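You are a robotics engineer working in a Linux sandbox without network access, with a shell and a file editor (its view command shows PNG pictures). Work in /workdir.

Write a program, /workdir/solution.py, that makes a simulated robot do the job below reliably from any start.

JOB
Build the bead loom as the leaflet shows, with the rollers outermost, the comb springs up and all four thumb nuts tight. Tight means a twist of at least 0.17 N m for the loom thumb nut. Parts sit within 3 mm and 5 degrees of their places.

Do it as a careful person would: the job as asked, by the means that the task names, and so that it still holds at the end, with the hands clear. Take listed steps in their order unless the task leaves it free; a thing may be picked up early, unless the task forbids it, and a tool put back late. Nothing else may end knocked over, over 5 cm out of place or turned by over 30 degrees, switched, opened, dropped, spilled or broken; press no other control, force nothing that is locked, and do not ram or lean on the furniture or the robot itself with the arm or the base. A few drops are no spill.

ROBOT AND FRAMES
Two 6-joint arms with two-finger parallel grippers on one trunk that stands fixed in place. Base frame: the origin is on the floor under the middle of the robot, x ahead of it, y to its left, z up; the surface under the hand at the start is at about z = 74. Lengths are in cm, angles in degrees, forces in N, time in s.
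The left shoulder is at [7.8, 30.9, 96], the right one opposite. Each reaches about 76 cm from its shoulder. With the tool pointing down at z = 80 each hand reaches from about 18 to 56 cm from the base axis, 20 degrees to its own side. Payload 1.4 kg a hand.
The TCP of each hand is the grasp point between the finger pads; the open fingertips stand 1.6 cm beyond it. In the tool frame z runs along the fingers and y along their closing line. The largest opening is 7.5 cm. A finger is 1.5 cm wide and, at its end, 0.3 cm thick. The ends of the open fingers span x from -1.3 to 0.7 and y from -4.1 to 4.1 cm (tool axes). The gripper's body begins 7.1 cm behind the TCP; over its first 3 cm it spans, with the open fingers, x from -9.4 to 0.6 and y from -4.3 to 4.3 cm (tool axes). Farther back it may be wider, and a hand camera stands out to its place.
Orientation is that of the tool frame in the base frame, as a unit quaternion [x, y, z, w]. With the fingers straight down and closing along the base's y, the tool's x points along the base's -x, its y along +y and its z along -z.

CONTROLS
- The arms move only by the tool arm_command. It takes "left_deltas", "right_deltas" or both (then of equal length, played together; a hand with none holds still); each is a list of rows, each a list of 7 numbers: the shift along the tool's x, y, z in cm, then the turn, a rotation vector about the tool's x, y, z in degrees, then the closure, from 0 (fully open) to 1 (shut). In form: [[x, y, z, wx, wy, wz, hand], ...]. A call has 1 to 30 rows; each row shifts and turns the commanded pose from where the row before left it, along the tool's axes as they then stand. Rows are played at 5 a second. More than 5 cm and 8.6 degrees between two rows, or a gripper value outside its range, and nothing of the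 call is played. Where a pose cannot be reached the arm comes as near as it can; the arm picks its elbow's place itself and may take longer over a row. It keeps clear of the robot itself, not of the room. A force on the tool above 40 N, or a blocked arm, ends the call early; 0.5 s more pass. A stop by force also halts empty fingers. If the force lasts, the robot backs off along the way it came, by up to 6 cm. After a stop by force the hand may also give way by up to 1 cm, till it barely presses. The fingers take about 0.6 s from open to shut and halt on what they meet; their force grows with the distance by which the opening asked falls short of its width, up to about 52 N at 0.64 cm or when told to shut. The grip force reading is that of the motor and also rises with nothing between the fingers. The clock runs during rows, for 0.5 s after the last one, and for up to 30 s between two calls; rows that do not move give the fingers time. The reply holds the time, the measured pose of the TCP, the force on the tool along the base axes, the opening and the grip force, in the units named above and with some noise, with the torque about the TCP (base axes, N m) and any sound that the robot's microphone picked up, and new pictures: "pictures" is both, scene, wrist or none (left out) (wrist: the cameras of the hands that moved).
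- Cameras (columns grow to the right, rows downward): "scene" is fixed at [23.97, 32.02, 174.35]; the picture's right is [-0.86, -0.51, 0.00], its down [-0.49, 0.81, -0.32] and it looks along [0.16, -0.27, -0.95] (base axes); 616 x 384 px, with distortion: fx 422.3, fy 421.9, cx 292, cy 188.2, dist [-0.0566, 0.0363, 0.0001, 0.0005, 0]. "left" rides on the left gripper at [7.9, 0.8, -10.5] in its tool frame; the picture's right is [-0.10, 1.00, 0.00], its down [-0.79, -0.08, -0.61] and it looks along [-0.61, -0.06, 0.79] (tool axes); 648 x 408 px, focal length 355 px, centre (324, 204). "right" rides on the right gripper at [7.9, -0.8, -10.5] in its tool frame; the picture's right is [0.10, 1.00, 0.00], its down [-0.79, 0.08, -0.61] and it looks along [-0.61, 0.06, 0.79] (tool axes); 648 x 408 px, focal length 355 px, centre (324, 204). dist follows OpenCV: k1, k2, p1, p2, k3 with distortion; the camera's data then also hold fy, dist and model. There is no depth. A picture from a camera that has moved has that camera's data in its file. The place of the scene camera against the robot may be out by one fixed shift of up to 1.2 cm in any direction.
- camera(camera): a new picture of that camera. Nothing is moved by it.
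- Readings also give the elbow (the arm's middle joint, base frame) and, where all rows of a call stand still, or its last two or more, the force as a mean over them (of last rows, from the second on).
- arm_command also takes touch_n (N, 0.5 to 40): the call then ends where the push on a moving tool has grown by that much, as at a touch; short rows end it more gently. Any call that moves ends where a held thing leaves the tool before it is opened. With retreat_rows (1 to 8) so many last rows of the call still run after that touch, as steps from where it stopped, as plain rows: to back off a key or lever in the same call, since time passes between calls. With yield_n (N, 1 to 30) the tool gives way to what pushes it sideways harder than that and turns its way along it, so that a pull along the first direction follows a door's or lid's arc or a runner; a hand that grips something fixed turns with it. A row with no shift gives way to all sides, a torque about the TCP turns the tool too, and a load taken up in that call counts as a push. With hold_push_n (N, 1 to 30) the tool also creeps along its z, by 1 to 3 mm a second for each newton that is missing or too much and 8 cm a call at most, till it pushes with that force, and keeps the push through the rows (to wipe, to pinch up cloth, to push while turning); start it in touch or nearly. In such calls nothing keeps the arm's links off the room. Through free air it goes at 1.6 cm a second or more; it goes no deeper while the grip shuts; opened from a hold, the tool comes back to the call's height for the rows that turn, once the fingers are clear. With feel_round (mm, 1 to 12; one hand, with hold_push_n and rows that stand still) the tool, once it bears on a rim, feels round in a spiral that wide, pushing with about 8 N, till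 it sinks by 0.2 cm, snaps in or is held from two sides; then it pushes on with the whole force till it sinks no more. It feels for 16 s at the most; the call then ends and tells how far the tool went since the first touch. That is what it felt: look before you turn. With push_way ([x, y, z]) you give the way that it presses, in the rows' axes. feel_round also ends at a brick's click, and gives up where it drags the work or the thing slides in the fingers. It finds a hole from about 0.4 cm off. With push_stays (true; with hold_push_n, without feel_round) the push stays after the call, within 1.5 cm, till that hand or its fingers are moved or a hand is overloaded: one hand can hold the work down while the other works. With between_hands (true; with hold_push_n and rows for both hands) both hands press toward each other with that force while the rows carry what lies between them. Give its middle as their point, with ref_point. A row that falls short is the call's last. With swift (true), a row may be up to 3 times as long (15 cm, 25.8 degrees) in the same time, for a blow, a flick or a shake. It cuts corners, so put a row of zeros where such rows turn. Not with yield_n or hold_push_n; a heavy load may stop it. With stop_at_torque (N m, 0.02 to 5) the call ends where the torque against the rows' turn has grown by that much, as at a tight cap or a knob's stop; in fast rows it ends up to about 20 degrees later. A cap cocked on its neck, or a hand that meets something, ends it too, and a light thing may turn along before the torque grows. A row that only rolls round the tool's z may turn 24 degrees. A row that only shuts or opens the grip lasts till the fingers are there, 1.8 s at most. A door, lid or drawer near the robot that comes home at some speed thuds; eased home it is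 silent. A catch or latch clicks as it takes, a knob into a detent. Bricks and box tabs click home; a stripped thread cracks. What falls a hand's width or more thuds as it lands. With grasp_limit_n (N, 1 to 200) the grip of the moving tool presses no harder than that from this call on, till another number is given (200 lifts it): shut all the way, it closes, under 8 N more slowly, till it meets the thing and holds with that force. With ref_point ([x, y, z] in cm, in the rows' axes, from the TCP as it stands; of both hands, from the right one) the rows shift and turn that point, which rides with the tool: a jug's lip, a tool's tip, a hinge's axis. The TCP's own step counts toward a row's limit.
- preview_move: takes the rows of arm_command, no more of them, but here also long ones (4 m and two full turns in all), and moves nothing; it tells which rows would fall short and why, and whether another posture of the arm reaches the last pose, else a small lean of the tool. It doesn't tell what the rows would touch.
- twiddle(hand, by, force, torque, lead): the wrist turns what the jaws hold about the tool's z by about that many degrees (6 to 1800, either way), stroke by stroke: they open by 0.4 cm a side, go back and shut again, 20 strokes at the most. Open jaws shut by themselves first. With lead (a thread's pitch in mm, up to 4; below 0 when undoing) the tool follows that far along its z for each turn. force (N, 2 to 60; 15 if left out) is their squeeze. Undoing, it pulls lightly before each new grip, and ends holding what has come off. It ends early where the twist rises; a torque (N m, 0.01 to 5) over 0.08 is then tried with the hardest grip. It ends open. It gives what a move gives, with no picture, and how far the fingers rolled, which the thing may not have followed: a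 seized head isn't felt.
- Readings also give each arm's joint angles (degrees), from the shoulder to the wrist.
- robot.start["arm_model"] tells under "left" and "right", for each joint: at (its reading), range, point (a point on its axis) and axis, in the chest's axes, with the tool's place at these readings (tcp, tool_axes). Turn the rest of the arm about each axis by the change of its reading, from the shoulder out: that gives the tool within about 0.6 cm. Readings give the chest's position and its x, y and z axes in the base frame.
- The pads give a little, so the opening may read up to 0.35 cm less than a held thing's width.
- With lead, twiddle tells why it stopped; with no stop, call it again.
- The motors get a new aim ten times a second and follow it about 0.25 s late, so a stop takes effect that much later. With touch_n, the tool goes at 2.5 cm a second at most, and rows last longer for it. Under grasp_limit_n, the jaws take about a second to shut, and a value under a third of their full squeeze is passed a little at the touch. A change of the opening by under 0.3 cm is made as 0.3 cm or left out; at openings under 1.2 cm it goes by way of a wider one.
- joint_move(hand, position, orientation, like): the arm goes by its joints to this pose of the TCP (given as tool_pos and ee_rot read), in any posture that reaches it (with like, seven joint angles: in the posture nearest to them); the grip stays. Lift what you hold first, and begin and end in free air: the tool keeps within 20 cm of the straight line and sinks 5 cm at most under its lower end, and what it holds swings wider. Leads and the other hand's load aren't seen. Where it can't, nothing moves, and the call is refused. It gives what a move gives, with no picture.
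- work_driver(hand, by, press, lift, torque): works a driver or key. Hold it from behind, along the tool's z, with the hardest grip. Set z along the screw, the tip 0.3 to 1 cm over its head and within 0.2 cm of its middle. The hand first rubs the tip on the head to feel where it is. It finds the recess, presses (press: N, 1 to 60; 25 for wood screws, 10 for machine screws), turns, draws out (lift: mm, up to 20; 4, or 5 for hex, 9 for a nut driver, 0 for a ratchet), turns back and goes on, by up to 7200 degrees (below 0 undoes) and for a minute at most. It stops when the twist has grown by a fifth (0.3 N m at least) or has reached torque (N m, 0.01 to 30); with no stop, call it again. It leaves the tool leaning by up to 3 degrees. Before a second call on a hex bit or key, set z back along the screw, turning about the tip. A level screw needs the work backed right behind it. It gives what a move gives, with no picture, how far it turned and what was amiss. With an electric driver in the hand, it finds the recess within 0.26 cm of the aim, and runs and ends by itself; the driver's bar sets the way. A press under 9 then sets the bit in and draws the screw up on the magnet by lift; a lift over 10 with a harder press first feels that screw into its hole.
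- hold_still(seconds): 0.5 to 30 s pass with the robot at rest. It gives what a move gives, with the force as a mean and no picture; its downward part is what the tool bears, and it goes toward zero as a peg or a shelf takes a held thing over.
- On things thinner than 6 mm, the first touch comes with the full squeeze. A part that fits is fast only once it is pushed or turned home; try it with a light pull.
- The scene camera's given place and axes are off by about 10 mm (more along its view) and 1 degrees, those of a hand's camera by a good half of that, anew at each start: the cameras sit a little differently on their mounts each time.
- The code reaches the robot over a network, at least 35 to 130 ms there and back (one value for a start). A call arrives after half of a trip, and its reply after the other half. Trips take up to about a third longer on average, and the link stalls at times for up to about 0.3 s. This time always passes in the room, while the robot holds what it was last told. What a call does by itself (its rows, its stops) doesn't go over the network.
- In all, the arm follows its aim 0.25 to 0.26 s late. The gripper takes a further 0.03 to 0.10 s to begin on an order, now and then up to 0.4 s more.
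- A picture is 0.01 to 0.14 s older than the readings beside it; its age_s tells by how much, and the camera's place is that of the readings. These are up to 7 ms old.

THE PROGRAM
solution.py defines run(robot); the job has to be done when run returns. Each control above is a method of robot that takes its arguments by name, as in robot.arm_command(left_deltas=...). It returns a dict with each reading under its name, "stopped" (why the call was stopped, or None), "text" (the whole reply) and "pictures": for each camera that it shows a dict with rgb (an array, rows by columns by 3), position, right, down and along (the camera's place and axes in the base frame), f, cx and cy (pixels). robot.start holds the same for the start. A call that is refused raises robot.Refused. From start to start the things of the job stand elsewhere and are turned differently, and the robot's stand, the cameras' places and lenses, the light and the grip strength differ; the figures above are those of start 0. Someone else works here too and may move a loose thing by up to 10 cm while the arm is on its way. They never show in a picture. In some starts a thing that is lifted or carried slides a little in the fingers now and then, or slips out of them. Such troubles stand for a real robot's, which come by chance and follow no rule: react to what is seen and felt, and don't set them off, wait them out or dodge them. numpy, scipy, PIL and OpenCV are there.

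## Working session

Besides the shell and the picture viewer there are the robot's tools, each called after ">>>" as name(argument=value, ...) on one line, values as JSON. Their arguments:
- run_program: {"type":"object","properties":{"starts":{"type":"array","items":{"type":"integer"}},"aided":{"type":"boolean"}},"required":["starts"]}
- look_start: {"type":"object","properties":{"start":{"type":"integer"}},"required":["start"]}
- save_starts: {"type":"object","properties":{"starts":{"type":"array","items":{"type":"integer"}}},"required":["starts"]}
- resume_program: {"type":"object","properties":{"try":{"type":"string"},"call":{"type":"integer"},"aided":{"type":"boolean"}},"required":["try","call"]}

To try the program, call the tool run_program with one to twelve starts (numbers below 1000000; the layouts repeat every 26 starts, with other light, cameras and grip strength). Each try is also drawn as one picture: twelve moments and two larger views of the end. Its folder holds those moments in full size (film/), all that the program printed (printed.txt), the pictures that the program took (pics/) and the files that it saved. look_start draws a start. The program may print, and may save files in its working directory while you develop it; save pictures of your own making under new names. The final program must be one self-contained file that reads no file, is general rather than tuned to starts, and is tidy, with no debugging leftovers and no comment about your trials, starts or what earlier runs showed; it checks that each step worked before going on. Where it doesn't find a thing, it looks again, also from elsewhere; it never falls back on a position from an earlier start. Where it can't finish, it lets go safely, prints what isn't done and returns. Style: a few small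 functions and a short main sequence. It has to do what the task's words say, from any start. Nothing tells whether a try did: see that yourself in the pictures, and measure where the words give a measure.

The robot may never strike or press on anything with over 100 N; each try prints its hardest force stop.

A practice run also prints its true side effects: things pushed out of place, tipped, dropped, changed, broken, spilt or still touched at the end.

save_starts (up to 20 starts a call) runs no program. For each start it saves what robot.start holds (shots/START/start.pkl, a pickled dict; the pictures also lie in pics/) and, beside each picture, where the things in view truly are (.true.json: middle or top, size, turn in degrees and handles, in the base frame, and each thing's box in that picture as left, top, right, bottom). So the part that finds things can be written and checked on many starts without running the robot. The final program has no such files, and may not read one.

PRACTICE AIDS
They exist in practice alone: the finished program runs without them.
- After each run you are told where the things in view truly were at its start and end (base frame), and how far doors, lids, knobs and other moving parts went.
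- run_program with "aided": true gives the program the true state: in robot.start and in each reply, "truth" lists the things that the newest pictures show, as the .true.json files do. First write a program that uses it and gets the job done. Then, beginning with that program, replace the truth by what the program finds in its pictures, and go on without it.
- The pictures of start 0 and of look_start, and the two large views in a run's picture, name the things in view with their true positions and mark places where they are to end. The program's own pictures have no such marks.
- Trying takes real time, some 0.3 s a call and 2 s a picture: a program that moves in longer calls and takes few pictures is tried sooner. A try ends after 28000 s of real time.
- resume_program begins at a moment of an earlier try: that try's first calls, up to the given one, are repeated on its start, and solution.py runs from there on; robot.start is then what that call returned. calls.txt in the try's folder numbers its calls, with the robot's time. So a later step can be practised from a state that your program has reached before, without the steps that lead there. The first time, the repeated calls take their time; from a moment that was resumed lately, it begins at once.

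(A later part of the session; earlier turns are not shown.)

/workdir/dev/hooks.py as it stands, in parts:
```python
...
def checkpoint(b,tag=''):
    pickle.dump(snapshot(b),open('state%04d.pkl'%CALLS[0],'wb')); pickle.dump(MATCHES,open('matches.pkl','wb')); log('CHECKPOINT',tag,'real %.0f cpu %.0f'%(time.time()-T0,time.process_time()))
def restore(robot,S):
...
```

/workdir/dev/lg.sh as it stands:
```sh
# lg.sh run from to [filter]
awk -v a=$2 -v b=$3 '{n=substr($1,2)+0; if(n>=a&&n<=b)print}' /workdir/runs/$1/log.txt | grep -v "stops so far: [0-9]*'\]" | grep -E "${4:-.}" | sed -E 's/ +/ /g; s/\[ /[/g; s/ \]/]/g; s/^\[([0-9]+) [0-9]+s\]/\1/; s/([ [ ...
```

```bash
cd /workdir && for s in 63 75; do echo == $s; W=100 bash dev/lg.sh 025_start$s 0 1900 "plan |PRINT|CHECKPOINT (put|tight)" | sed -E 's/put z.*//; s/real.*//; s/CHECKPOINT//' | tr '\n' ';' | sed -E 's/;([0-9]+)  (put|tight) /  > \1 \2/g; s/; *[0-9]+ plan/\n/g' | cut -c1-200; done
```

```text
== 63
71 plan cheek left seat 0 cost 4.0 w 6.8 pick [37.19 32.9 80.06] [.49 .05 -.87]   > 467 put
 cheek left seat 1 cost .0 w 1.4 pick [42.95 33.43 80.06] [-. . -1.]   > 508 put
 cheek left seat 2 cost .7 w 1.4 pick [48.41 34.04 80.] [.02 -.25 -.97]   > 676 put
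 cheek left seat 3 cost .0 w 1.4 pick [53.8 34.38 79.99] [-. -. -1.] ;797 PRINT cheek: the cheek does not go into its place
 cheek left seat 3 cost .4 w 1.4 pick [47.42 9.37 81.72] [-.01 . -1.]   > 851 put
 roller left seat 1 cost 2.5 w 2.4 pick [42.3 -18.44 77.01] [.38 -.15 -.91]   > 891 put
 roller right seat 0 cost .1 w 2.4 pick [42.83 -23.97 76.84] [.13 . -.99]   > 929 put
 comb bar right seat 0 cost .3 w 1.2 pick [51.41 -38.39 76.03] [.1 .08 -.99]   > 1094 put
 comb bar right seat None cost 3.4 w 1.2 pick [60.32 -27.92 76.01] [.19 .18 -.97] 
 comb bar left seat 1 cost .0 w 1.2 pick [36.27 -.74 76.15] [. . -1.]   > 1166 put
 cap left seat 1 cost 1.2 w 2.3 pick [59.21 25.34 76.14] [.26 -.03 -.97]   > 1201 put
 cap left seat 3 cost 6.4 w 6.8 pick [61.65 1.48 76.17] [.4 -.31 -.87] ;1204 PRINT cap: the cap is not where it was
 cap left seat 3 cost 7.7 w 6.8 pick [62.12 1.88 76.32] [.48 -.37 -.79]   > 1257 put
 cap right seat 0 cost 5.7 w 2.3 pick [61.86 -7.69 75.92] [.31 .52 -.79]   > 1295 put
 cap left seat 2 cost 3.6 w 2.3 pick [59.43 10.94 76.08] [.15 -.36 -.92] ;1316 PRINT cap: the fingers do not get round the cap
 cap left seat 2 cost 4.3 w 2.3 pick [60.41 11.32 76.04] [.2 -.46 -.86]   > 1349 put
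 thumb nut left seat 1 cost .2 w 2.4 pick [32.24 -11.54 75.89] [. -. -1.]   > 1394 put  > 1490 tight
 thumb nut right seat 0 cost 1.5 w 2.4 pick [57.88 -20.22 76.04] [.26 .03 -.97]   > 1588 put;1704 PRINT thumb nut: the fingers missed the thumb nut  > 1753 tight
 thumb nut right seat 2 cost .1 w 2.4 pick [36.1 -38.61 75.9] [. -. -1.]   > 1794 put  > 1883 tight
 thumb nut right seat None cost 4.4 w 2.4 pick [62.32 -16.72 76.05] [.19 -.18 -.97] ;
== 75
71 plan cheek left seat 0 cost 4.5 w 6.8 pick [37.06 34.3 80.12] [.5 -.01 -.87]   > 112 put
 cheek left seat 1 cost .0 w 1.4 pick [42.91 34.16 80.14] [-. . -1.]   > 157 put
 cheek left seat 2 cost .8 w 1.4 pick [48.36 34.12 80.15] [-. -.26 -.97]   > 200 put
 cheek left seat 3 cost .0 w 1.4 pick [54. 33.88 80.08] [. . -1.]   > 237 put
 roller left seat 1 cost 3.0 w 2.4 pick [41.57 -16.71 76.98] [.37 -.19 -.91]   > 275 put
 roller right seat 0 cost .1 w 2.4 pick [51.24 -36.11 76.06] [.07 .11 -.99] ;279 PRINT roller: the roller is not where it was
 roller right seat 0 cost .8 w 2.4 pick [46.85 -42.61 76.07] [-.07 -.11 -.99]   > 321 put
 comb bar left seat 1 cost 4.4 w 1.2 pick [33.86 -21.8 76.03] [-. -.5 -.86]   > 366 put
 comb bar right seat 0 cost 1.4 w 1.2 pick [38.82 -36.56 76.19] [. .13 -.99]   > 516 put
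 cap left seat 1 cost 5.9 w 2.3 pick [59.52 12.47 76.14] [.18 .18 -.97]   > 557 put
 cap left seat 3 cost 2.9 w 2.3 pick [59.65 28.02 76.14] [.21 .15 -.97]   > 594 put
 cap left seat 0 cost 7.4 w 6.8 pick [60.98 3.05 76.06] [.58 -.18 -.79]   > 630 put
 cap right seat 2 cost 8.5 w 2.3 pick [62.52 -8.24 75.8] [.31 .64 -.71]   > 667 put
 thumb nut right seat None cost 6.6 w 2.4 pick [59.98 -33.97 75.97] [.41 -.45 -.79] 
 thumb nut right seat 0 cost 3.8 w 2.4 pick [62.09 -16.63 76.08] [.48 .14 -.87] ;707 PRINT thumb nut: stopped in row 6 (right hand): the held thing left the tool; the commanded pose
 thumb nut right seat None cost 12.4 w 2.4 pick [62.75 -19.35 76.24] [.23 .71 -.66] 
 thumb nut left seat 1 cost .9 w 2.4 pick [47.04 2.77 78.53] [.03 .13 -.99]   > 784 put  > 875 tight
 thumb nut left seat 3 cost .1 w 2.4 pick [35.49 .78 75.87] [-.01 . -1.]   > 922 put  > 1005 tight
 thumb nut right seat 0 cost 3.8 w 2.4 pick [62.93 -26.96 76.07] [.5 .06 -.87] ;1020 PRINT thumb nut: stopped in row 24 (right hand): the held thing left the tool; the commanded po
 thumb nut right seat 0 cost 2.4 w 2.4 pick [55.07 -15.65 75.99] [.38 .07 -.92] ;1688 PRINT thumb nut: the thumb nut does not go into its place
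 thumb nut right seat 0 cost 3.3 w 2.4 pick [35.74 12.3 76.21] [-.06 .37 -.93] ;1719 PRINT thumb nut: stopped in row 9 (right hand): the held thing left the tool; the commanded pos
 thumb nut right seat 0 cost 3.9 w 2.4 pick [35.81 12.1 75.99] [-.04 .38 -.92] ;
```

```bash
cd /workdir; wc -l src/*.py; cat src/a_geometry.py src/b_parts.py
```

```text
  165 src/a_geometry.py
  118 src/b_parts.py
  246 src/c_vision.py
   85 src/d_hand.py
  348 src/e_arm.py
  213 src/f_plan.py
  307 src/g_bench.py
  379 src/h_skills.py
 1861 total
"""Builds the bead loom with two arms, guided by the cameras on the hands.

Lengths are in cm and angles in degrees. A pose is a 4 x 4 matrix, and most
functions also take stacks of poses.
"""
import contextlib
import functools
import itertools
from dataclasses import dataclass

import cv2
import numpy as np
from numpy.linalg import inv, norm
from scipy.optimize import least_squares
from scipy.spatial import ConvexHull
from scipy.spatial.transform import Rotation

# ---------------------------------------------------------------- poses

X, Y, Z = 0, 1, 2
RANDOM = np.random.default_rng(0)


def twist(step):
    """The pose for a shift and a rotation vector, six numbers in all."""
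    step = np.asarray(step, float)
    pose = np.zeros(step.shape[:-1] + (4, 4))
    turns = Rotation.from_rotvec(step[..., 3:].reshape(-1, 3), degrees=True)
    pose[..., :3, :3] = turns.as_matrix().reshape(step.shape[:-1] + (3, 3))
    pose[..., :3, 3] = step[..., :3]
    pose[..., 3, 3] = 1
    return pose


def untwist(pose):
    turns = Rotation.from_matrix(pose[..., :3, :3].reshape(-1, 3, 3)).as_rotvec(degrees=True)
    return np.concatenate([pose[..., :3, 3], turns.reshape(pose.shape[:-2] + (3,))], -1)


def shift(x=0.0, y=0.0, z=0.0):
    x, y, z = np.broadcast_arrays(x, y, z)
    pose = np.tile(np.eye(4), x.shape + (1, 1))
    pose[..., :3, 3] = np.stack([x, y, z], -1)
    return pose


def turn(axis, degrees):
    angle = np.radians(degrees)
    pose = np.tile(np.eye(4), np.shape(angle) + (1, 1))
    i, j = (axis + 1) % 3, (axis + 2) % 3
    pose[..., i, i] = pose[..., j, j] = np.cos(angle)
    pose[..., j, i], pose[..., i, j] = np.sin(angle), -np.sin(angle)
    return pose


def rotate(pose, vectors):
    return vectors @ np.swapaxes(pose[..., :3, :3], -1, -2)


def carry(pose, points):
    return rotate(pose, points) + pose[..., None, :3, 3]


def spot(pose):
    return pose[..., :3, 3]


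def about(frame, motion):
    """A motion given in the axes of a frame, as a motion of the world."""
    return frame @ motion @ inv(frame)


def level(pose, height):
    """The pose set flat at that height."""
    return shift(pose[X, 3], pose[Y, 3], height) @ turn(Z, np.degrees(np.arctan2(pose[Y, X], pose[X, X])))


def angle_between(a, b):
    return np.degrees(np.arccos(np.clip((a * b).sum(-1), -1, 1)))


def unit(vectors):
    return vectors / (norm(vectors, axis=-1, keepdims=True) + 1e-12)


# ---------------------------------------------------------------- shapes

def box(x, y, z):
    """Corners of a box; each extent is a pair of limits or a half width."""
    return np.array(list(itertools.product(*[e if np.ndim(e) else (-e, e) for e in (x, y, z)])), float)


def circle(radius, z, count=32):
    angle = np.arange(count) * 2 * np.pi / count
    return np.c_[radius * np.cos(angle), radius * np.sin(angle), np.full(count, z)]


def rod(radius, low, high, count=32):
    return np.vstack([circle(radius, low, count), circle(radius, high, count)])


def slab(outline, half):
    """An outline in x and z, drawn out to both sides along y."""
    return np.array([(x, y, z) for x, z in outline for y in (-half, half)], float)


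def edge_samples(start, end, normal_a, normal_b, step):
    """Rows of point, direction and the normals of the two faces along an edge."""
    count = max(1, round(norm(end - start) / step))
    points = start + (np.arange(count)[:, None] + 0.5) / count * (end - start)
    return np.c_[points, np.tile(np.r_[unit(end - start), normal_a, normal_b], (count, 1))]


class Shape:
    """A rigid body of convex pieces. Trim has another colour; rims are outlines on faces that look up."""

    def __init__(self, pieces, trim=(), rims=(), step=0.25, bevel=0.0):
        self.pieces, self.rims, self.bevel = [*pieces, *trim], rims, bevel
        self.trim = [Shape([piece], step=5) for piece in trim]
        hulls = [ConvexHull(piece) for piece in self.pieces]
        planes = [np.unique(hull.equations.round(5) + 0.0, axis=0) for hull in hulls]
        self.planes = np.vstack(planes)
        self.firsts = np.cumsum([0] + [len(p) for p in planes[:-1]])
        self.corners = np.vstack(self.pieces)
        self.centre = (self.corners.min(0) + self.corners.max(0)) / 2
        self.radius = norm(self.corners - self.centre, axis=1).max()
        edges = [self._open_edges(i, hull, step) for i, hull in enumerate(hulls)]
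        self.coloured = np.repeat(np.arange(len(edges)) < len(pieces), [len(e) for e in edges])
        for rows in edges[:len(pieces)]:
            rows[:, :3] -= bevel * unit(rows[:, 6:9] + rows[:, 9:])
        up = np.array([0.0, 0.0, 1.0])
        edges += [edge_samples(a, b, up, up, step) for rim in rims for a, b in zip(rim, np.roll(rim, -1, 0))]
        self.edges = np.vstack(edges)
        self.on_rim = np.arange(len(self.edges)) >= len(self.coloured)
        self.coloured = np.r_[self.coloured, np.zeros(self.on_rim.sum(), bool)]
        low, high = np.vstack(pieces).min(0), np.vstack(pieces).max(0)
        cloud = RANDOM.uniform(low, high, (600, 3))
        self.core = cloud[self.distances(cloud)[:, :len(pieces)].min(1) < -0.05][:120]

    def _open_edges(self, index, hull, step):
        rows = []
        for a, neighbours in enumerate(hull.neighbors):
            for b in neighbours[neighbours > a]:
                if hull.equations[a, :3] @ hull.equations[b, :3] < 0.9999:
                    ends = hull.points[np.intersect1d(hull.simplices[a], hull.simplices[b])]
                    if len(rows) < 4 or RANDOM.uniform() < 1.5 * norm(ends[1] - ends[0]) / step:
                        rows.append(edge_samples(*ends, hull.equations[a, :3], hull.equations[b, :3], step))
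        rows = np.vstack(rows)
        others = np.delete(self.distances(rows[:, :3]), index, 1)
        return rows[(others > 0.005).all(1)]

    def distances(self, points):
        """Signed distance, never overstated, from each point to each piece."""
        return np.maximum.reduceat(points @ self.planes[:, :3].T + self.planes[:, 3], self.firsts, -1)

    def hides(self, points, eye, margin):
        """Which points lie behind the body, grown by the margin, as seen from the eye."""
        here = points @ self.planes[:, :3].T + self.planes[:, 3] - margin
        slope = self.planes[:, :3] @ eye + self.planes[:, 3] - margin - here
        cross = -here / np.where(abs(slope) < 1e-9, 1e-9, slope)
        enters = np.maximum.reduceat(np.where(slope <= -1e-9, cross, 0), self.firsts, 1)
        leaves = np.minimum.reduceat(np.where(slope > -1e-9, cross, 1), self.firsts, 1)
        return (np.maximum(enters, 0) < np.minimum(leaves, 1)).any(1)


# ---------------------------------------------------------------- the kit

TABLE = 74.0
BASE_TOP = 2.2
CHEEK_TOP = 4.95
MORTISES = [(x, y) for x in (4.5, -4.5) for y in (-12.5, 12.5)]

BASE = Shape([box(6.4, 17, (0.28, BASE_TOP))], step=0.5, rims=[
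    np.array([(x + a * 0.705, y + b * 2.01, BASE_TOP) for a, b in ((1, 1), (-1, 1), (-1, -1), (1, -1))])
    for x, y in MORTISES])
CHEEK = Shape([
    box(2.0, 0.7, (-1.45, 0)), box(3.4, 0.7, (0, 2.35)), box((-3.4, 1.35), 0.7, (2.35, 3.95)),
    slab([(-3.4, 3.95), (-2.65, 3.95), (-2.65, 4.8), (-2.8, CHEEK_TOP), (-3.4, CHEEK_TOP)], 0.7),
    slab([(-1.35, 3.95), (1.35, 3.95), (1.35, 4.8), (1.2, CHEEK_TOP), (-1.2, CHEEK_TOP), (-1.35, 4.8)], 0.7),
    slab([(3.4, 2.35), (2.65, 2.35), (2.65, 4.8), (2.8, CHEEK_TOP), (3.4, CHEEK_TOP)], 0.7),
], trim=[np.vstack([rod(0.3, CHEEK_TOP, 6.33, 16), circle(0.2, 6.47, 16)])], rims=[circle(0.32, CHEEK_TOP, 10)], bevel=0.025)
ROLLER = Shape([rod(1.2, -3.65, 3.65), rod(0.6, -5.3, 5.3)])
COMB = Shape([box(5.2, 0.6, (0, 1.0)), box(3.65, 0.6, (-0.6, 0))],
             trim=[carry(shift(z=1.3) @ turn(Y, 90), rod(0.4, -3, 3, 16))], bevel=0.02)
CAP = Shape([box(3.4, 1.15, (0, 0.8)), box(1.1, (0.8, 1.15), (-0.6, 0)), box(1.1, (-1.15, -0.8), (-0.6, 0))],
            rims=[circle(0.36, 0.8, 12)], bevel=0.02)
NUT = Shape([np.vstack([rod(1.13, -0.28, 0.7, 48), rod(1.18, -0.22, 0.64, 48)]), rod(0.7, -0.7, -0.28, 24)],
            rims=[circle(0.32, 0.7, 12)], step=0.12)
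RACK = Shape([box(4.2, 11.0, (0, 1.85))], step=0.5)
TRAY = Shape([box(5.2, 10.3, (0, 0.4)), box((3.8, 5.2), 10.3, (0.4, 1.9)), box((-5.2, -3.8), 10.3, (0.4, 1.9))], step=0.5)
RACK_SLOTS = shift(0, np.array([-8.25, -2.75, 2.75, 8.25]), 2.0)
FULL_RACK = Shape(RACK.pieces + [carry(slot, box(3.4, 0.7, (-0.15, CHEEK_TOP - 1))) for slot in RACK_SLOTS], step=0.5)
ROOM = Shape([slab([(21.3, 0), (40, 0), (40, 28), (30, 28)], 21.5)] + [
    carry(turn(Z, side * 45), box((43.6, 60), 60, (0, 80))) for side in (-1, 1)], step=20)


@dataclass
class Grip:
    """Where the pads take a part (y of the frame is their closing line), and how far the tips may reach past."""
    frame: np.ndarray
    width: float
    reaches: tuple
    cost: float = 0.0


@dataclass(eq=False)
class Kind:
    """A sort of part. `alike` are the turns that leave it as it is, `rests` the ways it lies on a top."""
    name: str
    shape: Shape
    colour: str
    alike: np.ndarray
    rests: list
    grips: list
    seats: list
    entries: tuple          # the heights above its seat at which it has to find its way into the loom,
    drop: float             # the height from which it may be let go,
    within: float = 0.06    # how well it has to be aimed,
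    push: float = 8.0       # the force that brings it home,
    proud: float = 0.25     # and how far above its seat it may then stand

    def __post_init__(self):
        self.rests = [shift(z=-carry(rest, self.shape.corners)[:, Z].min()) @ rest for rest in self.rests]
        options = [(grip.frame @ turn(Y, angle) @ shift(z=reach - 1.6), grip.width, grip.cost + 0.25 * rank)
                   for grip in self.grips for rank, reach in enumerate(grip.reaches) for angle in np.arange(0, 360, 7.5)]
        self.holds, self.widths, self.costs = map(np.array, zip(*options))

    def nearest_alike(self, pose, wanted):
        """Of all the poses that leave a part as it lies, the one most like the pose wanted."""
        steps = untwist(inv(pose @ self.alike) @ wanted)
        best = norm(steps[:, 3:], axis=1).argmin()
        return pose @ self.alike[best] @ turn(Z, steps[best, 5] * (self.alike is ALL_ROUND))


def on_cheek(x, y):
    """The pose on the base of the cheek in that mortise, its deep slot outermost."""
    return shift(x, y, BASE_TOP) @ turn(Z, np.sign(y) * 90)


LEVEL, HALF_TURN, ACROSS = np.eye(4), turn(Z, [0, 180]), turn(Z, 90)
ON_SIDE, ON_BACK = turn(X, 90), turn(X, 180)
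ALL_ROUND = np.concatenate([turn(Z, np.arange(0, 360, 10)) @ flip for flip in (LEVEL, ON_BACK)])
CHEEKS = Kind("cheek", CHEEK, "wood", LEVEL[None], [LEVEL, ON_SIDE, turn(X, -90)],
              [Grip(shift(z=3.6) @ way, 1.4, (1.2,)) for way in HALF_TURN]
              + [Grip(shift(z=3.4) @ ACROSS @ way, 6.8, (0.9, 0.4), 0.5) for way in HALF_TURN],
              [on_cheek(x, y) for x, y in MORTISES], (1.45,), 0.3, 0.045, 20.0)
ROLLERS = Kind("roller", ROLLER, "blue", ALL_ROUND, [turn(Y, 90)],
               [Grip(LEVEL, 2.4, (0.7, 0.45)), Grip(shift(z=2.3), 2.4, (0.55,), 0.8)],
               [shift(0, y, BASE_TOP + 2.95) @ turn(Y, 90) for y in (-14.5, 14.5)], (2.95,), 0.5)
COMBS = Kind("comb bar", COMB, "red", HALF_TURN, [LEVEL, ON_SIDE],
             [Grip(shift(z=0.4), 1.2, (0.55, 0.3))] + [Grip(shift(x, 0, 0.4), 1.2, (0.4,), 0.3 * abs(x)) for x in (-4.2, -1.8, 1.8, 4.2)],
             [shift(0, y, BASE_TOP + 3.95) for y in (-10.5, 10.5)], (1.6, 0.6), 0.33)
CAPS = Kind("cap", CAP, "black", HALF_TURN, [LEVEL, ON_BACK, ON_SIDE],
            [Grip(shift(z=0.3), 2.3, (0.55, 0.3)), Grip(shift(z=0.45) @ ACROSS, 6.8, (0.3, 0.0, -0.2), 1.5)],
            [on_cheek(x, y) @ shift(z=CHEEK_TOP) for x, y in MORTISES], (1.55,), 0.8)
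NUTS = Kind("thumb nut", NUT, "yellow", ALL_ROUND, [LEVEL, ON_SIDE], [Grip(LEVEL, 2.4, (0.4, 0.2, 0.0))],
            [shift(x, y, BASE_TOP + CHEEK_TOP + 1.5) for x, y in MORTISES], (0.8,), 0.8, proud=0.85)
KINDS = [CHEEKS, ROLLERS, COMBS, CAPS, NUTS]


@functools.cache
def loom_shape(seats):
    """The base with cheeks in those seats, as one body."""
    cheeks = [[carry(CHEEKS.seats[seat], piece) for piece in CHEEK.pieces] for seat in seats]
    return Shape(BASE.pieces + [piece for cheek in cheeks for piece in cheek[:-1]], [cheek[-1] for cheek in cheeks],
                 [carry(CHEEKS.seats[seat], CHEEK.rims[0]) if seat in seats else rim for seat, rim in enumerate(BASE.rims)], 0.35)


@dataclass(eq=False)
class Part:
    kind: Kind
    pose: np.ndarray
    seat: int = None
    held: np.ndarray = None     # its pose in the tool's frame while a hand has it,
    width: float = None         # and the gap of the fingers on it
    proof: float = 0.0          # of a cheek, how clearly the pictures show which end is which
    tight: bool = False

    @property
    def body(self):
        return self.kind.shape, self.pose
```

```bash
cd /workdir; cat src/e_arm.py
```

```text
# ---------------------------------------------------------------- the arms

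DOWN = turn(Y, 180)
WRIST = shift(4.4, 0, 16.63)
LINKS = np.array([26.4, 25.224, 7.4])
ELBOW_BEND = 13.76
LOWEST = np.array([-140, -60, 24, -86, -86, -116.0])
HIGHEST = np.array([140, 110, 165, 86, 86, 116.0])
STIFFNESS = np.array([80, 80, 80, 10, 10, 10.0])            # N m for each radian that a joint trails its command
FRICTION = np.array([0.45, 0.6, 0.47, 1.04, 1.1, 0.85])     # how far a moving joint trails its command,
DRAG = np.array([0, 0.81, 0.59, 0.18, 0, 0])                # and how much farther for its burden
SAG = np.array([0, 0.41, -0.12, 0.44, -0.24, 0])            # how far its burden bends a joint beyond its reading
DROOP = np.array([0.05, 0.38, 0.22, 0.05, 0, -0.05])        # how far a free joint rests beyond its command
PLAY = np.array([0.14, 0.06, 0.03, 0.08, 0.11, 0.09])       # how far a link trails its motor ...
PLAY_LAG = np.array([0.12, 1.6, 0.95, 0.35, 0.35, 0.3])     # ... once the motor trails its command by this much
PRELOAD = np.array([0.22, 0, 0, -0.55, 0.6, 0.45])          # too little to move a joint, enough to take up its play
KICK = np.array([1.3, 0.35, 0.56, 1.75, 1.65, 1.25])        # the least pulse that moves a joint without burden,
KICK_GAIN = np.array([0.55, 0.5, 0.6, 0.42, 0.38, 0.42])    # its step for each degree more,
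KICK_SCATTER = np.array([0.15, 0.15, 0.25, 0.12, 0.08, 0.08])   # and how much such steps vary
MOST_LAG = 8.0
STRETCHED = 55                                              # with the elbow straighter than this, the joints wander
FLEX = 0.025                                                # cm that the links give for each newton
JOINT_SETS = np.array(list(itertools.product((0, 1), repeat=6)))[1:]
NUDGES = np.vstack([np.zeros(6), np.eye(6) * 0.01])
FOLDED = np.array([25, -2, 96, 76, 0, 0.0])
SAFE_HEIGHT = TABLE + 12.5
DOUBT = np.array([3.0] * 3 + [4.0] * 3 + [3.0] * 3 + [0.8] * 2 + [0.08] * 3 + [0.3] * 3)


class Trouble(Exception):
    """A step did not work out and has to be planned anew."""


class OutOfReach(Trouble):
    """The arm cannot get to a pose."""


def pointing(yaw, pitch=0.0, roll=0.0):
    """The tool's orientation, its fingers leaning forward by the pitch."""
    return turn(Z, yaw) @ turn(Y, -np.asarray(pitch)) @ turn(X, roll) @ DOWN


def link_angles(q):
    return np.radians(np.cumsum(q[..., 1:4], -1) - [0, ELBOW_BEND, 0])


def wrist_turn(q):
    return turn(Y, q[..., 1:4].sum(-1) - 180) @ turn(X, q[..., 4]) @ turn(Z, q[..., 5]) @ DOWN


def forward(q):
    """The tool's pose relative to the shoulder for joint angles."""
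    links = link_angles(q)
    return turn(Z, q[..., 0]) @ shift(2 + np.sin(links) @ LINKS, 0, np.cos(links) @ LINKS) @ wrist_turn(q) @ WRIST


def inverse(pose):
    """Joint angles for a pose relative to the shoulder; NaN where it is out of reach."""
    x, y, z = np.moveaxis(spot(pose @ inv(WRIST)), -1, 0)
    swing = np.degrees(np.arctan2(y, x))
    m = turn(Z, -swing) @ pose @ DOWN
    lean = np.arctan2(m[..., 0, 2], m[..., 2, 2]) + np.pi
    out, up = np.hypot(x, y) - 2 - LINKS[2] * np.sin(lean), z - LINKS[2] * np.cos(lean)
    cosine = (out ** 2 + up ** 2 - LINKS[0] ** 2 - LINKS[1] ** 2) / (2 * LINKS[0] * LINKS[1])
    elbow = np.arccos(np.where(abs(cosine) <= 1, cosine, np.nan))
    shoulder = np.arctan2(out, up) - np.arctan2(LINKS[1] * np.sin(elbow), LINKS[0] + LINKS[1] * np.cos(elbow))
    rest = [shoulder, elbow, lean - shoulder - elbow, -np.arcsin(np.clip(m[..., 1, 2], -1, 1)), np.arctan2(m[..., 1, 0], m[..., 1, 1])]
    return np.stack([swing, *np.degrees(rest)], -1) + [0, 0, ELBOW_BEND, -ELBOW_BEND, 0, 0]


def burden(q):
    """A measure of how hard the arm's own weight turns each joint."""
    upper, fore, last = np.moveaxis(np.sin(link_angles(q)), -1, 0)
    hand = wrist_turn(q)[..., :3, :3] @ [-0.22, 0, 1]
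    outer, none = last + hand[..., 0], 0 * last
    return np.stack([none, upper + 0.7 * fore + 0.2 * outer, fore + 0.3 * outer, outer, hand[..., 1], none], -1)


def friction(q):
    return FRICTION + DRAG * abs(burden(q))


def lead(q, change, share):
    """How far the command has to be ahead of the joints for them to make such a change."""
    return (share * friction(q) + PLAY) * np.sign(change) * (abs(change) > 0.06) - DROOP


def joint_room(q):
    """Distance to the nearest joint limit, of which a straight elbow is the worst; negative beyond it or out of reach."""
    return np.nan_to_num(np.minimum((q - LOWEST) / [1, 1, 2.5, 1, 1, 1], HIGHEST - q).min(-1), nan=-99)


def best_pulse(misses, joint_sets):
    """The small change of one of those sets of joints that does most against the misses, with the least scatter."""
    slopes = (misses[0] - misses[1:]).T / 0.01 * joint_sets[:, None]
    effort = np.eye(6) * (0.3 + 0.004 * (slopes ** 2).sum(1, keepdims=True))
    changes = np.linalg.solve(slopes.transpose(0, 2, 1) @ slopes + effort, (misses[0] @ slopes)[..., None])
    left = misses[0] - (slopes @ changes)[..., 0]
    costs = (left ** 2).sum(1) + (changes * (effort @ changes)).sum((1, 2)) + 0.15 * ((slopes * KICK_SCATTER) ** 2).sum((1, 2))
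    change = changes[costs.argmin(), :, 0]
    return change / max(1, (abs(change) / [1.1, 0.8, 0.8, 1.1, 1.1, 1.1]).max())


def eased(start, end, count):
    share = np.arange(1, count + 1) / count
    return start + (0.5 * share + 0.5 * share ** 2 * (3 - 2 * share))[:, None] * (end - start)


class Arm:
    """One arm. Poses are true ones: the readings corrected by what the camera has shown."""

    def __init__(self, robot, name):
        self.robot, self.name, self.side = robot, name, 1 if name == "left" else -1
        self.shoulder = shift(6, 30 * self.side, 96)
        self.errors = np.zeros(len(DOUBT))
        self.mount = shift(7.94, 0.77 * self.side, -10.48) @ turn(Z, 5.6 * self.side) @ turn(Y, -37.7) @ turn(Z, 90)
        self.mat = np.log([94.0, 114.0, 92.0])
        self.closure, self.load, self.kicks = 0.0, None, np.array([KICK, KICK])
        self.read(robot.start)
        self.command, self.unsynced = self.motors.copy(), 0

    def read(self, reply):
        """Takes in a reply; the rounded joint readings are sharpened by the tool's pose."""
        a = reply[self.name + "_joint angles"]
        q = np.array([-self.side * a[0], a[1], a[3], a[4], self.side * (a[5] - 90), self.side * a[6]])
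        pose = shift(*reply[self.name + "_tool_pos"])
        pose[:3, :3] = Rotation.from_quat(reply[self.name + "_ee_rot"]).as_matrix()
        misses = untwist(inv(pose) @ self.shoulder @ forward(q + NUDGES)) / np.repeat([0.008, 0.035], 3)
        slopes = np.vstack([(misses[1:] - misses[0]).T / 0.01, np.eye(6) / 0.03])
        self.motors = q - np.linalg.lstsq(slopes, np.r_[misses[0], np.zeros(6)], rcond=None)[0]
        self.gap, self.reply = reply[self.name + "_finger_gap"], reply

    @property
    def angles(self):
        return self.motors - PLAY * np.clip((self.command - self.motors + DROOP) / PLAY_LAG, -1, 1)

    @property
    def tool(self):
        return self.pose_at(self.angles)

    def pose_at(self, angles, errors=None):
        e = self.errors if errors is None else errors
        return self.shoulder @ twist(np.r_[e[6:11], 0]) @ forward(angles + SAG * burden(angles) + e[:6]) @ twist(e[11:])

    def angles_for(self, pose):
        e = self.errors
        q = inverse(inv(self.shoulder @ twist(np.r_[e[6:11], 0])) @ pose @ inv(twist(e[11:]))) - e[:6]
        return q - SAG * burden(q)

    def resync(self):
        """Sets the commanded pose outright to where the arm stands, since it drifts from the sum of many rows."""
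        q = np.clip(self.motors - DROOP, LOWEST, HIGHEST)
        pose = self.shoulder @ forward(q)
        with contextlib.suppress(self.robot.Refused):
            self.read(self.robot.joint_move(hand=self.name, position=spot(pose).tolist(),
                                            orientation=Rotation.from_matrix(pose[:3, :3]).as_quat().tolist()))
            self.command, self.unsynced = q, 0

    def play(self, commands, closures=None, **options):
        """Runs through commanded joint angles, one to a row. Returns why the robot stopped, if it did."""
        closures = np.broadcast_to(self.closure if closures is None else closures, len(commands))
        rows, ends = [], [self.command]
        for command, closure in zip(np.clip(commands, LOWEST - 2, HIGHEST + 2), closures):
            for parts in itertools.count(1):
                path = np.linspace(ends[-1], command, parts + 1)
                steps = untwist(inv(forward(path[:-1])) @ forward(path[1:]))
                if max(norm(steps[:, :3], axis=1).max() / 4.9, norm(steps[:, 3:], axis=1).max() / 8.5) < 1 + 2 * ("swift" in options):
                    break
            rows += [[*map(float, step), float(closure)] for step in steps]
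            ends += list(path[1:])
        for first in range(0, len(rows), 30):
            batch = rows[first:first + 30]
            self.read(self.robot.arm_command(**{self.name + "_deltas": batch}, **options))
            self.command, self.closure, self.unsynced = ends[first + len(batch)], batch[-1][6], self.unsynced + 1
            stopped = self.reply["stopped"]
            if stopped or "out of reach" in self.reply["text"]:
                self.command = self.motors - DROOP
                self.resync()
                if not stopped and abs(ends[-1] - self.motors).max() > 4:
                    raise OutOfReach("the arm falls short")
                return stopped
        return None

    def commands_for(self, path, force=0.0):
        """Commands that take the joints along a path: they lead by the friction, and make the tool bear down with that force."""
        path = np.vstack([[self.angles] * 3, path, [path[-1]] * 2])
        changes = np.where(np.ptp(path, axis=0) > 0.1, path[3:] - path[:-3], 0)
        leads = lead(path[3:], 20 * changes, 0.9) + self.bearing(path[3:], force, FINGERTIPS)
        return np.vstack([self.angles + leads[0], path[3:] + leads])

    def follow(self, path, **options):
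        self.check(self.play(self.commands_for(path), **options))

    def glide(self, goal, step=1.0):
        """Moves the tool straight to a pose, by about that many cm a row."""
        way = untwist(inv(self.tool) @ goal)
        count = int(max(norm(way[:3]) / step, norm(way[3:]) / (3 * step))) + 1
        path = self.angles_for(self.tool @ twist(eased(np.zeros(6), way, count)))
        if joint_room(path).min() < -1.5:
            raise OutOfReach("the way is out of reach")
        self.follow(path)

    def misses(self, goal, point):
        """How far a point of the tool is from its goal, as the arm stands and with each joint nudged.

        Sideways this counts from the line along which the shoulder alone would lower the point to its goal.
        """
        poses, goal = self.pose_at(self.angles + NUDGES) @ shift(*point), goal @ shift(*point)
        misses = np.c_[spot(goal) - spot(poses), untwist(goal @ inv(poses))[:, 3:]]
        fall = misses[2, :3] - misses[0, :3]
        misses[:, :2] -= misses[:, 2:3] * fall[:2] / fall[2]
        return misses

    def settle(self, goal, point=(0, 0, 0), within=0.05, above=0.0, tries=12, gently=False):
        """Pulses the joints till a point of the tool is at its goal, or that far above it. Returns the steps it took.

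        Gently means with no pulses of the shoulder and the elbow, which may overshoot downward.
        """
        tolerances = np.r_[within, within, np.inf if gently else 0.22, np.array([1.1, 1.1, 0.7]) * (0.8 + 5 * within)]
        joint_sets = JOINT_SETS[~JOINT_SETS[:, 1:3].any(1)] if gently else JOINT_SETS
        for count in range(tries):
            misses = self.misses(goal, point) + [0, 0, above, 0, 0, 0]
            too_high, misses = -misses[0, Z], misses / tolerances
            if abs(too_high) > (0.25 if gently else 0.55):
                self.sink(too_high + 0.2 * np.sign(too_high))
            elif max(norm(misses[0, :2]), abs(misses[0, 2:]).max()) > 1:
                self.pulse(best_pulse(misses, joint_sets))
            else:
                return count
        return tries

    def pulse(self, change):
        """Makes a small change of the joints against their friction, and learns how hard each has to be kicked."""
        start, way = self.angles, np.sign(change) * (abs(change) > 0.02)
        sides = (way > 0).astype(int), np.arange(6)
        kick = np.where(way != 0, way * (self.kicks[sides] + 2 * (friction(start) - FRICTION)) + change / KICK_GAIN, PRELOAD)
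        self.check(self.play(start - DROOP + [kick, PRELOAD + 0.7 * change]))
        short = way * (change - (self.angles - start)) / KICK_GAIN
        self.kicks[sides] = np.clip(self.kicks[sides] + np.clip(0.6 * short, -0.3, 0.3), KICK - 0.7, KICK + 1.0)

    def sink(self, depth):
        """Lowers the tool, or lifts it, by the shoulder alone, while friction holds the other joints."""
        drop = (self.tool - self.pose_at(self.angles + np.eye(6)[1]))[Z, 3]
        command = self.angles + PRELOAD - DROOP
        self.check(self.play([command + np.eye(6)[1] * (np.sign(depth) * friction(command) + depth / drop * share) for share in (0, 0.5, 1, 1)]))

    def bearing(self, angles, force, point):
        """The lag of the joints that makes a point of the tool press down with that force."""
        heights = spot(self.pose_at(angles[..., None, :] + NUDGES) @ shift(*point))[..., Z]
        lag = np.degrees(force * np.degrees(heights[..., :1] - heights[..., 1:]) / STIFFNESS)
        return lag / np.maximum(1, abs(lag).max(-1, keepdims=True) / MOST_LAG)

    def bear(self, force, point):
        """Presses a point of the tool down where it stands."""
        command = self.angles - DROOP + np.eye(6)[1] * friction(self.angles) + self.bearing(self.angles, force, point)
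        self.check(self.play([(self.command + command) / 2, command, command]))

    def press(self, goal, force, point):
        """Takes a short step down to a pose, and bears on with that force."""
        angles = self.angles_for(goal)
        way = self.angles_for(shift(z=-1) @ goal) - angles
        command = angles + lead(angles, way, 0.7) + self.bearing(angles, force, point)
        self.check(self.play([(self.command + command) / 2, command, command]))

    def screw(self, point, turns, **options):
        """Turns the tool clockwise about a point's plumb line, a row to each angle, bearing down a little.

        Returns the twist that it meets in the end, or NaN if the twist has stopped it or made the pads slip.
        """
        path = self.angles_for(about(shift(*point), turn(Z, -turns)) @ self.tool)
        path = path[np.cumprod(joint_room(path) > -1) > 0]
        if not len(path):
            raise Trouble("the hand can turn no farther")
        stopped = self.play(self.commands_for(path, 3.0), **options)
        if stopped and ("torque" in stopped or "held thing" in stopped):
            return np.nan
        self.check(stopped)
        return self.reply[self.name + "_wrist_torque"][Z]

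    def rest(self, **options):
        self.play([self.angles + PRELOAD - DROOP] * 2, **options)

    def set_gap(self, gap, **options):
        """Lets the joints come to rest and moves the fingers."""
        self.play([self.angles + PRELOAD - DROOP] * 4, np.repeat([self.closure, np.clip(1 - gap / OPEN, 0, 1)], 2), **options)

    def points(self):
        """The hand and its load as points in the tool's frame."""
        load = [] if self.load is None else [carry(self.load.held, self.load.kind.shape.corners)]
        return np.vstack([hand_points(self.gap), *load])

    def way_out(self, angles, points):
        """Joint angles from these on up, till the hand is above everything on the table."""
        tool = self.pose_at(angles)
        rise = max(SAFE_HEIGHT - carry(tool, points)[:, Z].min(), 0)
        path = self.angles_for(shift(z=np.linspace(0, rise, 2 + int(rise / 1.8))[1:]) @ tool)
        return np.vstack([angles, path[np.cumprod((joint_room(path) > 0) & (path[:, 2] > 33)) > 0]])

    def rise(self):
        if len(path := self.way_out(self.angles, self.points())[1:]):
            self.follow(path)

    def travel(self, goal, bodies):
        """Goes up, across and down to a pose, drawing the arm in on the way if it has to."""
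        points, end = self.points(), self.angles_for(goal)
        if joint_room(end) < -1.5:
            raise OutOfReach("the pose is out of reach")
        near = norm(spot(goal) - spot(self.tool)) < 6 and abs(end - self.angles).max() < 25
        if near and clearance(carry(self.pose_at(eased(self.angles, end, 6)), points), bodies).min() > 0.8:
            path = eased(self.angles, end, 4)
        else:
            up, down = self.way_out(self.angles, points), self.way_out(end, points)[::-1]
            middle = (up[-1] + down[0]) / 2
            ways = [self.across([up[-1], middle * (1 - pull) + pull * np.r_[middle[0], FOLDED[1:4], middle[4:]], down[0]], points)
                    for pull in (0, 0.4, 0.8)]
            across = max(ways, key=lambda way: clearance(carry(self.pose_at(way), points), bodies, 2.0).min().round(1))
            path = np.vstack([up[1:], across, down[1:]])
        self.follow(path)
        if norm(spot(forward(self.command) - forward(self.motors))) > 4 or abs(self.command - self.motors)[3:].max() > 7:
            raise Trouble("the arm does not follow")

    def across(self, stations, points):
        first, middle, last = stations
        count = 2 + int(max((abs(last - first) / [3.5, 4, 6, 6, 6, 6]).max(), norm(middle - (first + last) / 2) / 3))
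        share = eased(np.zeros(1), np.ones(1), count)
        path = first + share * (last - first) + 4 * share * (1 - share) * (middle - (first + last) / 2)
        path = np.vstack([first, path])
        for _ in range(3):
            poses = self.pose_at(path)
            lack = np.maximum(SAFE_HEIGHT - carry(poses, points)[..., Z].min(1), 0)
            path[:, 1] -= np.degrees(lack / norm(spot(poses) - spot(self.shoulder), axis=1))
        return path

    def check(self, stopped):
        if stopped:
            raise Trouble(stopped)

    def look(self):
        """Lets the joints come to rest and takes a picture."""
        if self.unsynced > 12 or abs(self.command - self.motors).max() > 3.5:
            self.resync()
        self.rest(pictures="wrist")
        pictures = self.reply.get("pictures") or self.robot.camera(camera=self.name)["pictures"]
        view = View(pictures[self.name], self.tool @ self.mount, hand_bodies(self.tool, self.gap), self.mat)
        self.mat = view.mat
        return view
```

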